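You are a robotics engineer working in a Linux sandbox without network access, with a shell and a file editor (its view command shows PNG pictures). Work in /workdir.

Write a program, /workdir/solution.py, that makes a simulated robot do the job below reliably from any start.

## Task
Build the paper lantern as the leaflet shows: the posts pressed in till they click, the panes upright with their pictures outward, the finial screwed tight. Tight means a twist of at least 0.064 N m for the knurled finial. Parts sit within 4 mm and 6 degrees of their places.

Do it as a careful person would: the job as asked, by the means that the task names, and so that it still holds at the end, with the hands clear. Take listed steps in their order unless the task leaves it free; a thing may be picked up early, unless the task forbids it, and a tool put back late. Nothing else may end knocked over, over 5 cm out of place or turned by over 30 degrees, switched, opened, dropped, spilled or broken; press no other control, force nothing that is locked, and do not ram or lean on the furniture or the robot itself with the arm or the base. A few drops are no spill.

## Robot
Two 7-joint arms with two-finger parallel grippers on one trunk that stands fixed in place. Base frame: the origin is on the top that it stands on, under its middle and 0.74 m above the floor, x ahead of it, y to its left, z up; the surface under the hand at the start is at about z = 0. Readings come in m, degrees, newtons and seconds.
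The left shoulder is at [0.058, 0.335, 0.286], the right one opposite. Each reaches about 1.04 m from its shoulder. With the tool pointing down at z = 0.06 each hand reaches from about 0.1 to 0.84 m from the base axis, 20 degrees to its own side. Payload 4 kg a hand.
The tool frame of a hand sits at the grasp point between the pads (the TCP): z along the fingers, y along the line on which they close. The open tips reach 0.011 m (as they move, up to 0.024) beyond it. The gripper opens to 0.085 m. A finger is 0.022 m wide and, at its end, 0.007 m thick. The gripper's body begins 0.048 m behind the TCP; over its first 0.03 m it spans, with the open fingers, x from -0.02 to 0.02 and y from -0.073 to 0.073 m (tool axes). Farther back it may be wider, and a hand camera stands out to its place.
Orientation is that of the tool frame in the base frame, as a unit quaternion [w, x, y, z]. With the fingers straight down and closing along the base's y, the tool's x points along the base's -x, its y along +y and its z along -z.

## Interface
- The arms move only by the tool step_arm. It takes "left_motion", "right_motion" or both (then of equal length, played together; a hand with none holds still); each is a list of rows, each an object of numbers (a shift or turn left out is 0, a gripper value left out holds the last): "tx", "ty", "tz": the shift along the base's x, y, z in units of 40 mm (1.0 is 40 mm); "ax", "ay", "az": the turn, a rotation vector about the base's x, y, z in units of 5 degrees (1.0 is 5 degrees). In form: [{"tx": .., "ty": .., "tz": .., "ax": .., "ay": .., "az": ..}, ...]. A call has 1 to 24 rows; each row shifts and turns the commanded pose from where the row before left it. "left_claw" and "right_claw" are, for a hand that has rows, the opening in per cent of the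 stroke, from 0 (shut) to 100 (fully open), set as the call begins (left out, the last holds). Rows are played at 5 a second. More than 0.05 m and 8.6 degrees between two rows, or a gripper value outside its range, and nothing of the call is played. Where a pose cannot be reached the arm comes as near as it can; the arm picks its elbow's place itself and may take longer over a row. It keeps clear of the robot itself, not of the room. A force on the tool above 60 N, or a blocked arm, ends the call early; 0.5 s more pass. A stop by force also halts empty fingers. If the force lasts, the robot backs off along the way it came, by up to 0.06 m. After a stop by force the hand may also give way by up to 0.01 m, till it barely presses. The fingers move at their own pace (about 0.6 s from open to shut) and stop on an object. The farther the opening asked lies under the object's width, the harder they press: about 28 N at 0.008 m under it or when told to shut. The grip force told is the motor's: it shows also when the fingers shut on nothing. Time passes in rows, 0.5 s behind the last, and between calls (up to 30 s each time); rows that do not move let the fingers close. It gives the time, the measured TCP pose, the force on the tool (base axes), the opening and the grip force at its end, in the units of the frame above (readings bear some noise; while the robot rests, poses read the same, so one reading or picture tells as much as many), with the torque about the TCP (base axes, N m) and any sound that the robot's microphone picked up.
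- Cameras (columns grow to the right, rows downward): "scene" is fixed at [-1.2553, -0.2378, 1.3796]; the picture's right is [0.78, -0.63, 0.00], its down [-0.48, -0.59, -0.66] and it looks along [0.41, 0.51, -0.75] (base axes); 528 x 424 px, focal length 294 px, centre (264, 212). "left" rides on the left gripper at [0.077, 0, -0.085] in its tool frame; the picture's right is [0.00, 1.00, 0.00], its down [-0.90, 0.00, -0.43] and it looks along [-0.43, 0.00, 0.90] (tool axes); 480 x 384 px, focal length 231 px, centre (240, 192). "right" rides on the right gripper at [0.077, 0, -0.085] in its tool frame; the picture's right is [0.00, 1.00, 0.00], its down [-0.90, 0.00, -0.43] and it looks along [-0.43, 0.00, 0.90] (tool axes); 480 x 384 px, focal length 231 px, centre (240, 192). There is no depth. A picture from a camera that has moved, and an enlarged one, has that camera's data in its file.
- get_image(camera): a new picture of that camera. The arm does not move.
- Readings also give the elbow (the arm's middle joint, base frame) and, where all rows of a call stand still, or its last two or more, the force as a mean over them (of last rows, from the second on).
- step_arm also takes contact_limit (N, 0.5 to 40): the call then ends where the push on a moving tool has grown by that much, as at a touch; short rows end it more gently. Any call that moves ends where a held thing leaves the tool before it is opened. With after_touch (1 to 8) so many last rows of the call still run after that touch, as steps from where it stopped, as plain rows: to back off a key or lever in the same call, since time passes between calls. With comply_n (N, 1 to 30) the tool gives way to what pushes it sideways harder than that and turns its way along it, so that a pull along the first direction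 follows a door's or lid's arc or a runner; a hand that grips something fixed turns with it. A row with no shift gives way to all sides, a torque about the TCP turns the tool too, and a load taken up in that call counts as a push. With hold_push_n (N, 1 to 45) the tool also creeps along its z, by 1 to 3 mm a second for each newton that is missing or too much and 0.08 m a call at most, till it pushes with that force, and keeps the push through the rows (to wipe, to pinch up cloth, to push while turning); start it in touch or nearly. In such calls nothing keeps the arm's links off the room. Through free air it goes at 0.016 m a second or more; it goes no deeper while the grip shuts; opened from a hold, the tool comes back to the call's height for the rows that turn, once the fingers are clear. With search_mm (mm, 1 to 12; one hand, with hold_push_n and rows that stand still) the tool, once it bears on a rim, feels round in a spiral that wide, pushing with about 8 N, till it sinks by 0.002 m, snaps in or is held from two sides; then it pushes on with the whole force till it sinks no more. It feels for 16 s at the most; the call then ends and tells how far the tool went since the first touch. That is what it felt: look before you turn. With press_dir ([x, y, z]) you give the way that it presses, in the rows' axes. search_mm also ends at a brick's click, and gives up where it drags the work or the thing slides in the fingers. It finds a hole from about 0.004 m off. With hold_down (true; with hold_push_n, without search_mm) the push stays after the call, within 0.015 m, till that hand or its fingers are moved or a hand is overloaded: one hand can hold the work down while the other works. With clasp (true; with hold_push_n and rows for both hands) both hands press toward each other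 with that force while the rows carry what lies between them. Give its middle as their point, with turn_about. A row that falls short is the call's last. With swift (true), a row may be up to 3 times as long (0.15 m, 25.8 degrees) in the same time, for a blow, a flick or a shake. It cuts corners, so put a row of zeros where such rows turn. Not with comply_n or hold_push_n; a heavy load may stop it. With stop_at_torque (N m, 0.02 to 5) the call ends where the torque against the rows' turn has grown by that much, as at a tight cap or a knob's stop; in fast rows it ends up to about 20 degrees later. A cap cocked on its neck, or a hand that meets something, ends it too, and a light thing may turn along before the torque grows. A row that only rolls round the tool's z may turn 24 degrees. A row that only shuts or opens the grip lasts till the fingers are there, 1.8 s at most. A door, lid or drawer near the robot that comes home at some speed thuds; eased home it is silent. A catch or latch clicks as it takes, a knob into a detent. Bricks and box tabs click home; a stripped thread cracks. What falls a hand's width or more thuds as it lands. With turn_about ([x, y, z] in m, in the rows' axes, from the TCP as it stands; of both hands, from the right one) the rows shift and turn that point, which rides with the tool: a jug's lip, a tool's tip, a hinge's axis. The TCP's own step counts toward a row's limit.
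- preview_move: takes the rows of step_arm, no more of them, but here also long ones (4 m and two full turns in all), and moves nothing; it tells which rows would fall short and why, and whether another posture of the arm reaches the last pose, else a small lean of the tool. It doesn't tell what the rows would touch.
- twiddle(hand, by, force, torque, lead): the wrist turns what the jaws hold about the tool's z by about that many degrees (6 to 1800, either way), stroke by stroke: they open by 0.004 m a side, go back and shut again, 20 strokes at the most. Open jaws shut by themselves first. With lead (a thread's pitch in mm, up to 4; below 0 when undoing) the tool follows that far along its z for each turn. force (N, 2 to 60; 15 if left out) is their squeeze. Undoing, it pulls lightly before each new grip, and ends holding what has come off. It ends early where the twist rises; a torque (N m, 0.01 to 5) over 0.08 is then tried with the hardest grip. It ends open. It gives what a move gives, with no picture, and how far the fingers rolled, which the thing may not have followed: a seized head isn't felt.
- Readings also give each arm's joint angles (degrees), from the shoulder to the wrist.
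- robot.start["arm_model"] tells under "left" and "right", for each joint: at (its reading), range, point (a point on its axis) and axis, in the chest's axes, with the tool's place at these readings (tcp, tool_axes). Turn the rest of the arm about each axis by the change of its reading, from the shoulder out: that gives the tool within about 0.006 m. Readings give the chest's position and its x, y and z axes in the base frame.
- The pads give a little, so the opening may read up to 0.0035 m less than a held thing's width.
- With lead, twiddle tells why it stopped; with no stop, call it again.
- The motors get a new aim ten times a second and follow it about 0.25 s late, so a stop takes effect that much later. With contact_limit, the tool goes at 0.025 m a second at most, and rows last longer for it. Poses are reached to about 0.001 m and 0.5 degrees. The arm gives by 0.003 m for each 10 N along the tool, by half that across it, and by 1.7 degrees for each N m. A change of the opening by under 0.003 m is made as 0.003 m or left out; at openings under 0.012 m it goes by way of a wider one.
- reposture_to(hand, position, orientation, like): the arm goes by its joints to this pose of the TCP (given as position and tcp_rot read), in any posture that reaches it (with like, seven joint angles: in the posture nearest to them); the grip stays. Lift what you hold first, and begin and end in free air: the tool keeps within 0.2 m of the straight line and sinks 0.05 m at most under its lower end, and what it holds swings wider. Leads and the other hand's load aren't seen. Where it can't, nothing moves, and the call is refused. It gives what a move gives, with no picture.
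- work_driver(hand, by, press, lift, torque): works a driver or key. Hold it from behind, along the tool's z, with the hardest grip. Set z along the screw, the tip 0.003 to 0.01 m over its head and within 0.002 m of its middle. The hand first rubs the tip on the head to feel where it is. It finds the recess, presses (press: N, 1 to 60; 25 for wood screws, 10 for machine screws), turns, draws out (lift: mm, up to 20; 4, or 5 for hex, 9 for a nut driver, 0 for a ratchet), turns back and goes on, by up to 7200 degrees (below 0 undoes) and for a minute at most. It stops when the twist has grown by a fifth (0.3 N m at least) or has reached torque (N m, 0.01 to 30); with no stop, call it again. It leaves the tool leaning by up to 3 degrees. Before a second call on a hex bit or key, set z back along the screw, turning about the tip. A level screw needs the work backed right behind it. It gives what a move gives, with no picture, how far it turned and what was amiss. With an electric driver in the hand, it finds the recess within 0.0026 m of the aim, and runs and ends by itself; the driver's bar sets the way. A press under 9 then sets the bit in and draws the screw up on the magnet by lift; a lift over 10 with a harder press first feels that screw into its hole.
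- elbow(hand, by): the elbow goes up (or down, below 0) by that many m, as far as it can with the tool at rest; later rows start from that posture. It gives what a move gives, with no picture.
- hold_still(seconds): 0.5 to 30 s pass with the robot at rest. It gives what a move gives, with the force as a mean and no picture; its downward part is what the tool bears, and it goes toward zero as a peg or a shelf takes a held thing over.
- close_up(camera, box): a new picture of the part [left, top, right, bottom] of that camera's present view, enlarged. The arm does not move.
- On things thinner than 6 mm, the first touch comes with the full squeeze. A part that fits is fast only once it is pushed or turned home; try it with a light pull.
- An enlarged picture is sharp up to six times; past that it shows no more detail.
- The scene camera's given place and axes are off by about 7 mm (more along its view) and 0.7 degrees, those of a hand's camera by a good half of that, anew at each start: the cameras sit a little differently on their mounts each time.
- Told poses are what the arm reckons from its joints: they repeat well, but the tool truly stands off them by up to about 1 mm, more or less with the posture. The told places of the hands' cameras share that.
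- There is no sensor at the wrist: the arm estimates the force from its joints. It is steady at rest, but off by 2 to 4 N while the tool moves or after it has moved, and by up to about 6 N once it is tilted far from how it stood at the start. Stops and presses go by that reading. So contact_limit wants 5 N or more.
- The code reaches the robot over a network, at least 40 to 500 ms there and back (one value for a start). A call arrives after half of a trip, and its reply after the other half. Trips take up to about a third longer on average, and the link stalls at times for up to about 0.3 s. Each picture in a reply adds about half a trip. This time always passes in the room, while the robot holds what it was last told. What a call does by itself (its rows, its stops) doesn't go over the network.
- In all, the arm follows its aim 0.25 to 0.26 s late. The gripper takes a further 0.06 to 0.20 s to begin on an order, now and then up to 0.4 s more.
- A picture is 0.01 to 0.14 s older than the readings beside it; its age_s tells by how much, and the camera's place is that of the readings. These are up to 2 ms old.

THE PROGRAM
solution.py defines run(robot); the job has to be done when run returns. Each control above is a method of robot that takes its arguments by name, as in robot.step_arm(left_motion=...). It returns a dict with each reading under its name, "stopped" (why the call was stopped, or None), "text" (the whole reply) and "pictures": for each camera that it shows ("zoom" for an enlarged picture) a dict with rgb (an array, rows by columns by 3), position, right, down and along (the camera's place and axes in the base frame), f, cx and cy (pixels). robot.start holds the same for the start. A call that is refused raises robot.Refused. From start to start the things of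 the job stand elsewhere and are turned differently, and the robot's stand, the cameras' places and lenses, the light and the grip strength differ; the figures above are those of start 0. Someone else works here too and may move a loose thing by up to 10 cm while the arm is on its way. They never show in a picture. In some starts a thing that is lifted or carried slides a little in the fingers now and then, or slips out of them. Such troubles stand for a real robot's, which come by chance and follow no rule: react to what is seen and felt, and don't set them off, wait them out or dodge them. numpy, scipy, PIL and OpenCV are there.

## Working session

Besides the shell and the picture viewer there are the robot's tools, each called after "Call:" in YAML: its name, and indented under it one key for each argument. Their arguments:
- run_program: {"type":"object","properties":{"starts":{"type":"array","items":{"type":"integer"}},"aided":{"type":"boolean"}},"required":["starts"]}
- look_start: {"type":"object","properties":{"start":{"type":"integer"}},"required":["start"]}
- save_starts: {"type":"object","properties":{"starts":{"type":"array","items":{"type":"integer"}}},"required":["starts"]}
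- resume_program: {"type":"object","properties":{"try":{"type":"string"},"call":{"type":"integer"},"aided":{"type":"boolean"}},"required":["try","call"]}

Start 0 reads:
time: 0.0
left_position: [0.4098, 0.598, 0.2881]
left_tcp_rot: [0.0, 0.001, 1.0, 0.0]
left_wrist_force: [0.0, 0.0, 0.0]
left_wrist_torque: [0.0, 0.0, 0.0]
left_grip_width: 0.0852
left_grasp_force: 0.2
left_joint angles: [-24.9, 19.3, 18.0, 87.1, -6.1, 74.6, -136.4]
left_elbow: [0.186, 0.3948, 0.682]
right_position: [0.3759, 0.0024, 0.2497]
right_tcp_rot: [-0.001, 0.001, 1.0, 0.0]
right_wrist_force: [0.0, 0.0, 0.0]
right_wrist_torque: [0.0, 0.0, 0.0]
right_grip_width: 0.0852
right_grasp_force: 0.0
right_joint angles: [46.1, 23.2, -0.2, 87.9, 0.0, 69.0, 133.6]
right_elbow: [0.179, -0.2138, 0.6731]
chest position: [-0.0001, -0.0, 0.2857]
chest axes: [[1.0, 0.0, 0.0], [0.0, 1.0, 0.0], [0.0, 0.0, 1.0]]
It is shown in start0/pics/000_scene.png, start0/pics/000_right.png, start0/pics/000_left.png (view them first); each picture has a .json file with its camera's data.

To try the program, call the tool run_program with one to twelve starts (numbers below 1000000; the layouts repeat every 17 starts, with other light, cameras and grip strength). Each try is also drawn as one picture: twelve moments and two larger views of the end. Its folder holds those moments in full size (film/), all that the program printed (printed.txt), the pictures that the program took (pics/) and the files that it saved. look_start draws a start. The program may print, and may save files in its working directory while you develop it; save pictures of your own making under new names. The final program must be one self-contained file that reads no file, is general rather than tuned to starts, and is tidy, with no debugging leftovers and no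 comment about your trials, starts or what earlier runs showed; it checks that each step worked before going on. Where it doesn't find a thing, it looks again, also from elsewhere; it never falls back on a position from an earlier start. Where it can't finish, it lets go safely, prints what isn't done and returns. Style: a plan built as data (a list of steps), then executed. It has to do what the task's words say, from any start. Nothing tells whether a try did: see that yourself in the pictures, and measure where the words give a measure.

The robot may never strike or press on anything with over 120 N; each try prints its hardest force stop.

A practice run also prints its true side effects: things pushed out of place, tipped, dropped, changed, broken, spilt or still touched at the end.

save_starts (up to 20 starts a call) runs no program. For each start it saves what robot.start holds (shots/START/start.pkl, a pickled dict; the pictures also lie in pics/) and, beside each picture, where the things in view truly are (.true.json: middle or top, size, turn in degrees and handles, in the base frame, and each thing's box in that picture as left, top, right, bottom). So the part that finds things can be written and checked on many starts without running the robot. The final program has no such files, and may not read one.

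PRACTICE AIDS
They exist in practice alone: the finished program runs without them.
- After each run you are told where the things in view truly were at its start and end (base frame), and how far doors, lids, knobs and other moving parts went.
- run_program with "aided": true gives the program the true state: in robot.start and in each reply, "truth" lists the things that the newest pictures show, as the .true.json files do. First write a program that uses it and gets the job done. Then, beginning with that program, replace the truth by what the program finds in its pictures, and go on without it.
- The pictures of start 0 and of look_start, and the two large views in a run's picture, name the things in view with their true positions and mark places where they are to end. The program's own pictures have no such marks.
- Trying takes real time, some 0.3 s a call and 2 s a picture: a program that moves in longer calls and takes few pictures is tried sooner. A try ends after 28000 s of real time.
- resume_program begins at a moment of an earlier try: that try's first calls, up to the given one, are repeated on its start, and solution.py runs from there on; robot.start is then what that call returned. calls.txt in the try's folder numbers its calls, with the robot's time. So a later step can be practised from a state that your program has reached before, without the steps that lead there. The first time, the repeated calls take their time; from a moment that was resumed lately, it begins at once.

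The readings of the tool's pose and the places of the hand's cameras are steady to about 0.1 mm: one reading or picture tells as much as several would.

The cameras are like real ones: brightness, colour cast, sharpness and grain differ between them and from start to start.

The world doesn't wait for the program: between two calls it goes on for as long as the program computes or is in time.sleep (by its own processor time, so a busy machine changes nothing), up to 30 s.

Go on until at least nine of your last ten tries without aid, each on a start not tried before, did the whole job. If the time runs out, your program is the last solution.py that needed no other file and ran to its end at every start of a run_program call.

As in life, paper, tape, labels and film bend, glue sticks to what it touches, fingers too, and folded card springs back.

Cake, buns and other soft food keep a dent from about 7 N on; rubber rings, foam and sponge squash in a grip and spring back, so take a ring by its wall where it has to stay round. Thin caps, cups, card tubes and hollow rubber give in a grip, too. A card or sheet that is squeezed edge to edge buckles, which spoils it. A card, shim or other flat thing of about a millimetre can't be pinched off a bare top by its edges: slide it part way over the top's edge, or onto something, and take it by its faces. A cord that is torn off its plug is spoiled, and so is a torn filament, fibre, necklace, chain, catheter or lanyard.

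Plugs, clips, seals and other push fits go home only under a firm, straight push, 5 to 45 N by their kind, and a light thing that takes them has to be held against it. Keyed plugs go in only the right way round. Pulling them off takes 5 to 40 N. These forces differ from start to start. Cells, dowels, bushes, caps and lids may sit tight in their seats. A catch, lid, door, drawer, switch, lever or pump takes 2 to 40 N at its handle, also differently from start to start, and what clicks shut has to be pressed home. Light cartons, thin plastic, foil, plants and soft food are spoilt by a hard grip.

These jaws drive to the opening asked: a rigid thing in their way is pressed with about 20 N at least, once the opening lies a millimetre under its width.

```bash
cd /workdir; ls -laR . | head -60; cat start0/pics/*.json; nproc; free -g; python3 -c "import cv2, scipy, numpy; print(cv2.__version__, scipy.__version__, numpy.__version__)"
```

```text
.:
total 16
drwxr-xr-x  4 agent agent 4096 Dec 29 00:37 .
drwxr-xr-x 22 root  root  4096 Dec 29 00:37 ..
drwxr-xr-x  2 agent agent 4096 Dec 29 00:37 pics
drwxr-xr-x  3 agent agent 4096 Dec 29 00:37 start0

./pics:
total 8
drwxr-xr-x 2 agent agent 4096 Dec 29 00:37 .
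drwxr-xr-x 4 agent agent 4096 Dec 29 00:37 ..

./start0:
total 12
drwxr-xr-x 3 agent agent 4096 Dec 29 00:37 .
drwxr-xr-x 4 agent agent 4096 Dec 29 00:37 ..
drwxr-xr-x 2 agent agent 4096 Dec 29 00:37 pics

./start0/pics:
total 1012
drwxr-xr-x 2 agent agent   4096 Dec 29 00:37 .
drwxr-xr-x 3 agent agent   4096 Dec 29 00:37 ..
-rw-r--r-- 1 agent agent    195 Jan  1  1970 000_left.json
-rw-r--r-- 1 agent agent 312274 Jan  1  1970 000_left.png
-rw-r--r-- 1 agent agent    195 Jan  1  1970 000_right.json
-rw-r--r-- 1 agent agent 326474 Jan  1  1970 000_right.png
-rw-r--r-- 1 agent agent    197 Jan  1  1970 000_scene.json
-rw-r--r-- 1 agent agent 371688 Jan  1  1970 000_scene.png
{"position": [0.3325, 0.5983, 0.3727], "right": [0.0008, 1.0, 0.0017], "down": [0.9025, -0.0014, 0.4308], "along": [0.4308, 0.0012, -0.9025], "f": 231.3, "cx": 240.0, "cy": 192.0, "age_s": 0.118}{"position": [0.2991, 0.0031, 0.3351], "right": [0.0013, 1.0, 0.0013], "down": [0.9027, -0.0017, 0.4302], "along": [0.4302, 0.0006, -0.9027], "f": 231.3, "cx": 240.0, "cy": 192.0, "age_s": 0.113}{"position": [-1.2553, -0.2378, 1.3796], "right": [0.7765, -0.6301, 0.0], "down": [-0.4752, -0.5855, -0.6568], "along": [0.4139, 0.51, -0.754], "f": 293.6, "cx": 264.0, "cy": 212.0, "age_s": 0.126}2
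               total        used        free      shared  buff/cache   available
Mem:               3           0           3           0           0           3
Swap:              0           0           0
4.12.0 1.16.1 2.3.5
```

View /workdir/start0/pics/000_scene.png

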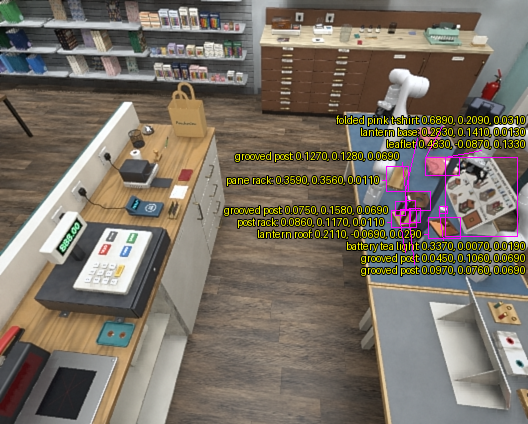

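View /workdir/start0/pics/000_right.png

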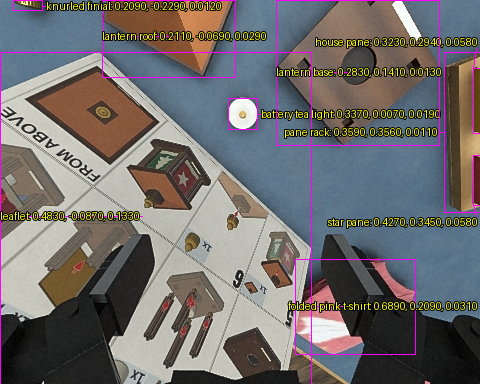

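View /workdir/start0/pics/000_left.png

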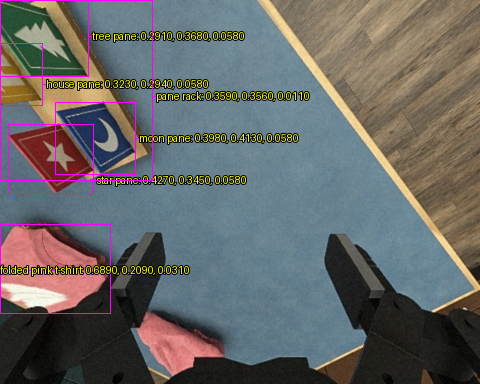

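Call:
save_starts:
  starts: [0,1,2,3,4,5,6,7,8,9,10,11,12,13,14,15,16]

```text
shots/0: start.pkl, pics/000_scene.true.json, pics/000_right.true.json, pics/000_left.true.json
shots/1: start.pkl, pics/000_scene.true.json, pics/000_right.true.json, pics/000_left.true.json
shots/2: start.pkl, pics/000_scene.true.json, pics/000_right.true.json, pics/000_left.true.json
shots/3: start.pkl, pics/000_scene.true.json, pics/000_right.true.json, pics/000_left.true.json
shots/4: start.pkl, pics/000_scene.true.json, pics/000_right.true.json, pics/000_left.true.json
shots/5: start.pkl, pics/000_scene.true.json, pics/000_right.true.json, pics/000_left.true.json
shots/6: start.pkl, pics/000_scene.true.json, pics/000_right.true.json, pics/000_left.true.json
shots/7: start.pkl, pics/000_scene.true.json, pics/000_right.true.json, pics/000_left.true.json
shots/8: start.pkl, pics/000_scene.true.json, pics/000_right.true.json, pics/000_left.true.json
shots/9: start.pkl, pics/000_scene.true.json, pics/000_right.true.json, pics/000_left.true.json
shots/10: start.pkl, pics/000_scene.true.json, pics/000_right.true.json, pics/000_left.true.json
shots/11: start.pkl, pics/000_scene.true.json, pics/000_right.true.json, pics/000_left.true.json
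shots/12: start.pkl, pics/000_scene.true.json, pics/000_right.true.json, pics/000_left.true.json
shots/13: start.pkl, pics/000_scene.true.json, pics/000_right.true.json, pics/000_left.true.json
shots/14: start.pkl, pics/000_scene.true.json, pics/000_right.true.json, pics/000_left.true.json
shots/15: start.pkl, pics/000_scene.true.json, pics/000_right.true.json, pics/000_left.true.json
shots/16: start.pkl, pics/000_scene.true.json, pics/000_right.true.json, pics/000_left.true.json
```

Call:
look_start:
  start: 1

```text
time: 0.0
left_position: [0.4562, 0.295, 0.3202]
left_tcp_rot: [0.0, 0.0, 1.0, 0.002]
left_wrist_force: [0.0, 0.0, 0.0]
left_wrist_torque: [0.0, 0.0, 0.0]
left_grip_width: 0.0851
left_grasp_force: 0.1
left_joint angles: [-29.7, 18.0, -47.2, 88.7, 13.5, 79.2, 161.3]
left_elbow: [0.1649, 0.399, 0.6869]
right_position: [0.3721, -0.0573, 0.31]
right_tcp_rot: [0.0, 0.001, 1.0, 0.0]
right_wrist_force: [0.0, 0.0, 0.0]
right_wrist_torque: [0.0, 0.0, 0.0]
right_grip_width: 0.0851
right_grasp_force: 0.1
right_joint angles: [32.9, 15.4, -10.7, 88.2, 2.9, 76.6, 136.0]
right_elbow: [0.156, -0.274, 0.6921]
chest position: [0.0001, -0.0002, 0.2857]
chest axes: [[1.0, 0.0004, 0.0], [-0.0004, 1.0, 0.0], [0.0, 0.0, 1.0]]
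pictures: runs/002_start1/pics/000_scene.png, runs/002_start1/pics/000_right.png, runs/002_start1/pics/000_left.png
```

```bash
cd /workdir; ls -R shots/0 runs; for c in scene right left; do echo $c; cat shots/0/pics/000_$c.true.json; echo; done; python3 -c "
import pickle
d=pickle.load(open('shots/0/start.pkl','rb'))
for k,v in d.items():
    if k=='pictures':
        for c,p in v.items(): print(c,{a:(b.shape if hasattr(b,'shape') and a=='rgb' else b) for a,b in p.items()})
    else: print(k,repr(v))
"
```

```text
runs:
002_start1

runs/002_start1:
pics

runs/002_start1/pics:
000_left.json
000_left.png
000_right.json
000_right.png
000_scene.json
000_scene.png

shots/0:
pics
start.pkl

shots/0/pics:
000_left.json
000_left.png
000_left.true.json
000_right.json
000_right.png
000_right.true.json
000_scene.json
000_scene.png
000_scene.true.json
scene
{"time_s": 0.0, "things": [{"name": "battery tea light", "centre": [0.337, 0.007, 0.019], "size": [0.038, 0.038, 0.038], "yaw": 74.0, "tilt": 0, "foot_top_z": [0.0, 0.038], "box": [439, 206, 447, 213]}, {"name": "star pane", "centre": [0.427, 0.345, 0.058], "size": [0.079, 0.002, 0.104], "yaw": -157.0, "tilt": 3, "foot_top_z": [0.006, 0.11]}, {"name": "tree pane", "centre": [0.291, 0.368, 0.058], "size": [0.079, 0.002, 0.104], "yaw": -157.0, "tilt": 3, "foot_top_z": [0.006, 0.11]}, {"name": "moon pane", "centre": [0.398, 0.413, 0.058], "size": [0.079, 0.002, 0.104], "yaw": -157.0, "tilt": 3, "foot_top_z": [0.006, 0.11]}, {"name": "house pane", "centre": [0.323, 0.294, 0.058], "size": [0.079, 0.002, 0.104], "yaw": -157.0, "tilt": 3, "foot_top_z": [0.006, 0.11]}, {"name": "lantern roof", "centre": [0.211, -0.069, 0.029], "size": [0.124, 0.124, 0.057], "yaw": -117.0, "tilt": 0, "foot_top_z": [0.0, 0.057], "box": [428, 217, 460, 238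]}, {"name": "grooved post", "centre": [0.075, 0.158, 0.069], "size": [0.018, 0.018, 0.118], "yaw": -120.0, "tilt": 0, "foot_top_z": [0.01, 0.128], "box": [395, 201, 405, 215]}, {"name": "grooved post", "centre": [0.127, 0.128, 0.069], "size": [0.018, 0.018, 0.118], "yaw": -120.0, "tilt": 0, "foot_top_z": [0.01, 0.128], "box": [406, 200, 415, 210]}, {"name": "grooved post", "centre": [0.045, 0.106, 0.069], "size": [0.018, 0.018, 0.118], "yaw": -120.0, "tilt": 0, "foot_top_z": [0.01, 0.128], "box": [400, 209, 410, 223]}, {"name": "grooved post", "centre": [0.097, 0.076, 0.069], "size": [0.018, 0.018, 0.118], "yaw": -120.0, "tilt": 0, "foot_top_z": [0.01, 0.128], "box": [409, 208, 420, 222]}, {"name": "knurled finial", "centre": [0.209, -0.229, 0.012], "size": [0.024, 0.024, 0.032], "yaw": 171.0, "tilt": 90, "foot_top_z": [0.0, 0.024]}, {"name": "leaflet", "centre": [0.483, -0.087, 0.133], "size": [0.42, 0.193, 0.265], "yaw": -135.0, "tilt": 0, "foot_top_z": [0.0, 0.265], "box": [445, 157, 517, 236]}, {"name": "lantern base", "centre": [0.283, 0.141, 0.013], "size": [0.132, 0.132, 0.026], "yaw": -135.0, "tilt": 0, "foot_top_z": [0.0, 0.026], "box": [405, 191, 430, 210]}, {"name": "pane rack", "centre": [0.359, 0.356, 0.011], "size": [0.216, 0.116, 0.022], "yaw": -157.0, "tilt": 0, "foot_top_z": [0.0, 0.022], "box": [386, 166, 408, 191]}, {"name": "post rack", "centre": [0.086, 0.117, 0.011], "size": [0.104, 0.104, 0.022], "yaw": -120.0, "tilt": 0, "foot_top_z": [0.0, 0.022], "box": [391, 210, 416, 227]}, {"name": "folded pink t-shirt", "centre": [0.689, 0.209, 0.031], "size": [0.189, 0.229, 0.021], "yaw": 46.0, "tilt": 0, "foot_top_z": [0.021, 0.042], "box": [425, 157, 459, 175]}]}
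right
{"time_s": 0.0, "things": [{"name": "battery tea light", "centre": [0.337, 0.007, 0.019], "size": [0.038, 0.038, 0.038], "yaw": 74.0, "tilt": 0, "foot_top_z": [0.0, 0.038], "box": [228, 98, 257, 129]}, {"name": "star pane", "centre": [0.427, 0.345, 0.058], "size": [0.079, 0.002, 0.104], "yaw": -157.0, "tilt": 3, "foot_top_z": [0.006, 0.11], "box": [473, 155, 480, 205]}, {"name": "tree pane", "centre": [0.291, 0.368, 0.058], "size": [0.079, 0.002, 0.104], "yaw": -157.0, "tilt": 3, "foot_top_z": [0.006, 0.11]}, {"name": "moon pane", "centre": [0.398, 0.413, 0.058], "size": [0.079, 0.002, 0.104], "yaw": -157.0, "tilt": 3, "foot_top_z": [0.006, 0.11]}, {"name": "house pane", "centre": [0.323, 0.294, 0.058], "size": [0.079, 0.002, 0.104], "yaw": -157.0, "tilt": 3, "foot_top_z": [0.006, 0.11], "box": [473, 68, 480, 133]}, {"name": "lantern roof", "centre": [0.211, -0.069, 0.029], "size": [0.124, 0.124, 0.057], "yaw": -117.0, "tilt": 0, "foot_top_z": [0.0, 0.057], "box": [102, 0, 235, 77]}, {"name": "grooved post", "centre": [0.075, 0.158, 0.069], "size": [0.018, 0.018, 0.118], "yaw": -120.0, "tilt": 0, "foot_top_z": [0.01, 0.128]}, {"name": "grooved post", "centre": [0.127, 0.128, 0.069], "size": [0.018, 0.018, 0.118], "yaw": -120.0, "tilt": 0, "foot_top_z": [0.01, 0.128]}, {"name": "grooved post", "centre": [0.045, 0.106, 0.069], "size": [0.018, 0.018, 0.118], "yaw": -120.0, "tilt": 0, "foot_top_z": [0.01, 0.128]}, {"name": "grooved post", "centre": [0.097, 0.076, 0.069], "size": [0.018, 0.018, 0.118], "yaw": -120.0, "tilt": 0, "foot_top_z": [0.01, 0.128]}, {"name": "knurled finial", "centre": [0.209, -0.229, 0.012], "size": [0.024, 0.024, 0.032], "yaw": 171.0, "tilt": 90, "foot_top_z": [0.0, 0.024], "box": [13, 0, 42, 10]}, {"name": "leaflet", "centre": [0.483, -0.087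, 0.133], "size": [0.42, 0.193, 0.265], "yaw": -135.0, "tilt": 0, "foot_top_z": [0.0, 0.265], "box": [0, 52, 311, 384]}, {"name": "lantern base", "centre": [0.283, 0.141, 0.013], "size": [0.132, 0.132, 0.026], "yaw": -135.0, "tilt": 0, "foot_top_z": [0.0, 0.026], "box": [276, 0, 439, 145]}, {"name": "pane rack", "centre": [0.359, 0.356, 0.011], "size": [0.216, 0.116, 0.022], "yaw": -157.0, "tilt": 0, "foot_top_z": [0.0, 0.022], "box": [444, 52, 480, 212]}, {"name": "post rack", "centre": [0.086, 0.117, 0.011], "size": [0.104, 0.104, 0.022], "yaw": -120.0, "tilt": 0, "foot_top_z": [0.0, 0.022]}, {"name": "folded pink t-shirt", "centre": [0.689, 0.209, 0.031], "size": [0.189, 0.229, 0.021], "yaw": 46.0, "tilt": 0, "foot_top_z": [0.021, 0.042], "box": [295, 259, 415, 354]}]}
left
{"time_s": 0.0, "things": [{"name": "battery tea light", "centre": [0.337, 0.007, 0.019], "size": [0.038, 0.038, 0.038], "yaw": 74.0, "tilt": 0, "foot_top_z": [0.0, 0.038]}, {"name": "star pane", "centre": [0.427, 0.345, 0.058], "size": [0.079, 0.002, 0.104], "yaw": -157.0, "tilt": 3, "foot_top_z": [0.006, 0.11], "box": [8, 124, 93, 193]}, {"name": "tree pane", "centre": [0.291, 0.368, 0.058], "size": [0.079, 0.002, 0.104], "yaw": -157.0, "tilt": 3, "foot_top_z": [0.006, 0.11], "box": [0, 0, 88, 76]}, {"name": "moon pane", "centre": [0.398, 0.413, 0.058], "size": [0.079, 0.002, 0.104], "yaw": -157.0, "tilt": 3, "foot_top_z": [0.006, 0.11], "box": [55, 102, 135, 174]}, {"name": "house pane", "centre": [0.323, 0.294, 0.058], "size": [0.079, 0.002, 0.104], "yaw": -157.0, "tilt": 3, "foot_top_z": [0.006, 0.11], "box": [0, 43, 42, 105]}, {"name": "lantern roof", "centre": [0.211, -0.069, 0.029], "size": [0.124, 0.124, 0.057], "yaw": -117.0, "tilt": 0, "foot_top_z": [0.0, 0.057]}, {"name": "grooved post",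 "centre": [0.075, 0.158, 0.069], "size": [0.018, 0.018, 0.118], "yaw": -120.0, "tilt": 0, "foot_top_z": [0.01, 0.128]}, {"name": "grooved post", "centre": [0.127, 0.128, 0.069], "size": [0.018, 0.018, 0.118], "yaw": -120.0, "tilt": 0, "foot_top_z": [0.01, 0.128]}, {"name": "grooved post", "centre": [0.045, 0.106, 0.069], "size": [0.018, 0.018, 0.118], "yaw": -120.0, "tilt": 0, "foot_top_z": [0.01, 0.128]}, {"name": "grooved post", "centre": [0.097, 0.076, 0.069], "size": [0.018, 0.018, 0.118], "yaw": -120.0, "tilt": 0, "foot_top_z": [0.01, 0.128]}, {"name": "knurled finial", "centre": [0.209, -0.229, 0.012], "size": [0.024, 0.024, 0.032], "yaw": 171.0, "tilt": 90, "foot_top_z": [0.0, 0.024]}, {"name": "leaflet", "centre": [0.483, -0.087, 0.133], "size": [0.42, 0.193, 0.265], "yaw": -135.0, "tilt": 0, "foot_top_z": [0.0, 0.265]}, {"name": "lantern base", "centre": [0.283, 0.141, 0.013], "size": [0.132, 0.132, 0.026], "yaw": -135.0, "tilt": 0, "foot_top_z": [0.0, 0.026]}, {"name": "pane rack", "centre": [0.359, 0.356, 0.011], "size": [0.216, 0.116, 0.022], "yaw": -157.0, "tilt": 0, "foot_top_z": [0.0, 0.022], "box": [0, 0, 152, 180]}, {"name": "post rack", "centre": [0.086, 0.117, 0.011], "size": [0.104, 0.104, 0.022], "yaw": -120.0, "tilt": 0, "foot_top_z": [0.0, 0.022]}, {"name": "folded pink t-shirt", "centre": [0.689, 0.209, 0.031], "size": [0.189, 0.229, 0.021], "yaw": 46.0, "tilt": 0, "foot_top_z": [0.021, 0.042], "box": [0, 224, 110, 313]}]}
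stopped None
text 'time: 0.0\nleft_position: [0.4098, 0.598, 0.2881]\nleft_tcp_rot: [0.0, 0.001, 1.0, 0.0]\nleft_wrist_force: [0.0, 0.0, 0.0]\nleft_wrist_torque: [0.0, 0.0, 0.0]\nleft_grip_width: 0.0852\nleft_grasp_force: 0.2\nleft_joint angles: [-24.9, 19.3, 18.0, 87.1, -6.1, 74.6, -136.4]\nleft_elbow: [0.186, 0.3948, 0.682]\nright_position: [0.3759, 0.0024, 0.2497]\nright_tcp_rot: [-0.001, 0.001, 1.0, 0.0]\nright_wrist_force: [0.0, 0.0, 0.0]\nright_wrist_torque: [0.0, 0.0, 0.0]\nright_grip_width: 0.0852\nright_grasp_force: 0.0\nright_joint angles: [46.1, 23.2, -0.2, 87.9, 0.0, 69.0, 133.6]\nright_elbow: [0.179, -0.2138, 0.6731]\nchest position: [-0.0001, -0.0, 0.2857]\nchest axes: [[1.0, 0.0, 0.0], [0.0, 1.0, 0.0], [0.0, 0.0, 1.0]]'
time 0.0
left_position [0.4098, 0.598, 0.2881]
left_tcp_rot [0.0, 0.001, 1.0, 0.0]
left_wrist_force [0.0, 0.0, 0.0]
left_wrist_torque [0.0, 0.0, 0.0]
left_grip_width 0.0852
left_grasp_force 0.2
left_joint angles [-24.9, 19.3, 18.0, 87.1, -6.1, 74.6, -136.4]
left_elbow [0.186, 0.3948, 0.682]
right_position [0.3759, 0.0024, 0.2497]
right_tcp_rot [-0.001, 0.001, 1.0, 0.0]
right_wrist_force [0.0, 0.0, 0.0]
right_wrist_torque [0.0, 0.0, 0.0]
right_grip_width 0.0852
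right_grasp_force 0.0
right_joint angles [46.1, 23.2, -0.2, 87.9, 0.0, 69.0, 133.6]
right_elbow [0.179, -0.2138, 0.6731]
chest position [-0.0001, -0.0, 0.2857]
chest axes [[1.0, 0.0, 0.0], [0.0, 1.0, 0.0], [0.0, 0.0, 1.0]]
scene {'position': array([-1.2553, -0.2378,  1.3796]), 'right': array([ 0.7765, -0.6301,  0.    ]), 'down': array([-0.4752, -0.5855, -0.6568]), 'along': array([ 0.4139,  0.51  , -0.754 ]), 'f': 293.6, 'cx': 264.0, 'cy': 212.0, 'age_s': 0.126, 'rgb': (424, 528, 3)}
right {'position': array([0.2991, 0.0031, 0.3351]), 'right': array([0.0013, 1.    , 0.0013]), 'down': array([ 0.9027, -0.0017,  0.4302]), 'along': array([ 4.302e-01,  6.000e-04, -9.027e-01]), 'f': 231.3, 'cx': 240.0, 'cy': 192.0, 'age_s': 0.113, 'rgb': (384, 480, 3)}
left {'position': array([0.3325, 0.5983, 0.3727]), 'right': array([8.0e-04, 1.0e+00, 1.7e-03]), 'down': array([ 0.9025, -0.0014,  0.4308]), 'along': array([ 0.4308,  0.0012, -0.9025]), 'f': 231.3, 'cx': 240.0, 'cy': 192.0, 'age_s': 0.118, 'rgb': (384, 480, 3)}
arm_model {'left': {'at': [-24.87, 19.35, 17.96, 87.07, -6.07, 74.56, -136.43], 'range': [[-175.0, 175.0], [-126.0, 126.0], [-175.0, 175.0], [2.0, 145.0], [-175.0, 175.0], [-117.0, 117.0], [-175.0, 175.0]], 'point': [[0.06, 0.33, -0.1283], [0.0577, 0.3349, 0.0], [0.1183, 0.37, 0.1985], [0.1858, 0.3946, 0.3964], [0.3357, 0.5282, 0.3402], [0.4099, 0.5983, 0.312], [0.4099, 0.5982, 0.1445]], 'axis': [[0.0, 0.0, -1.0], [-0.4206, 0.9072, 0.0], [0.3006, 0.1394, 0.9435], [-0.6641, 0.7406, 0.1022], [0.699, 0.6636, -0.2665], [-0.6884, 0.7253, 0.0003], [-0.0004, 0.0, -1.0]], 'slides': [False, False, False, False, False, False, False], 'tcp': [0.4099, 0.5982, 0.0025], 'tool_axes': [[-1.0, 0.001, 0.0004], [0.001, 1.0, 0.0], [-0.0004, 0.0, -1.0]]}, 'right': {'at': [46.12, 23.2, -0.18, 87.92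, 0.05, 68.95, 133.62], 'range': [[-175.0, 175.0], [-126.0, 126.0], [-175.0, 175.0], [2.0, 145.0], [-175.0, 175.0], [-117.0, 117.0], [-175.0, 175.0]], 'point': [[0.06, -0.33, -0.1283], [0.0639, -0.3337, 0.0], [0.1259, -0.2784, 0.1934], [0.1787, -0.2143, 0.3868], [0.3084, -0.0693, 0.3117], [0.3765, 0.0023, 0.2736], [0.3762, 0.0024, 0.1061]], 'axis': [[0.0, 0.0, 1.0], [-0.7208, 0.6931, 0.0], [-0.273, -0.2839, -0.9192], [-0.7229, 0.691, 0.0013], [-0.6443, -0.6746, 0.3602], [-0.7231, 0.6908, 0.0005], [0.0012, 0.0005, 1.0]], 'slides': [False, False, False, False, False, False, False], 'tcp': [0.376, 0.0023, -0.0359], 'tool_axes': [[-1.0, 0.0013, 0.0012], [0.0013, 1.0, -0.0005], [-0.0012, -0.0005, -1.0]]}}
```

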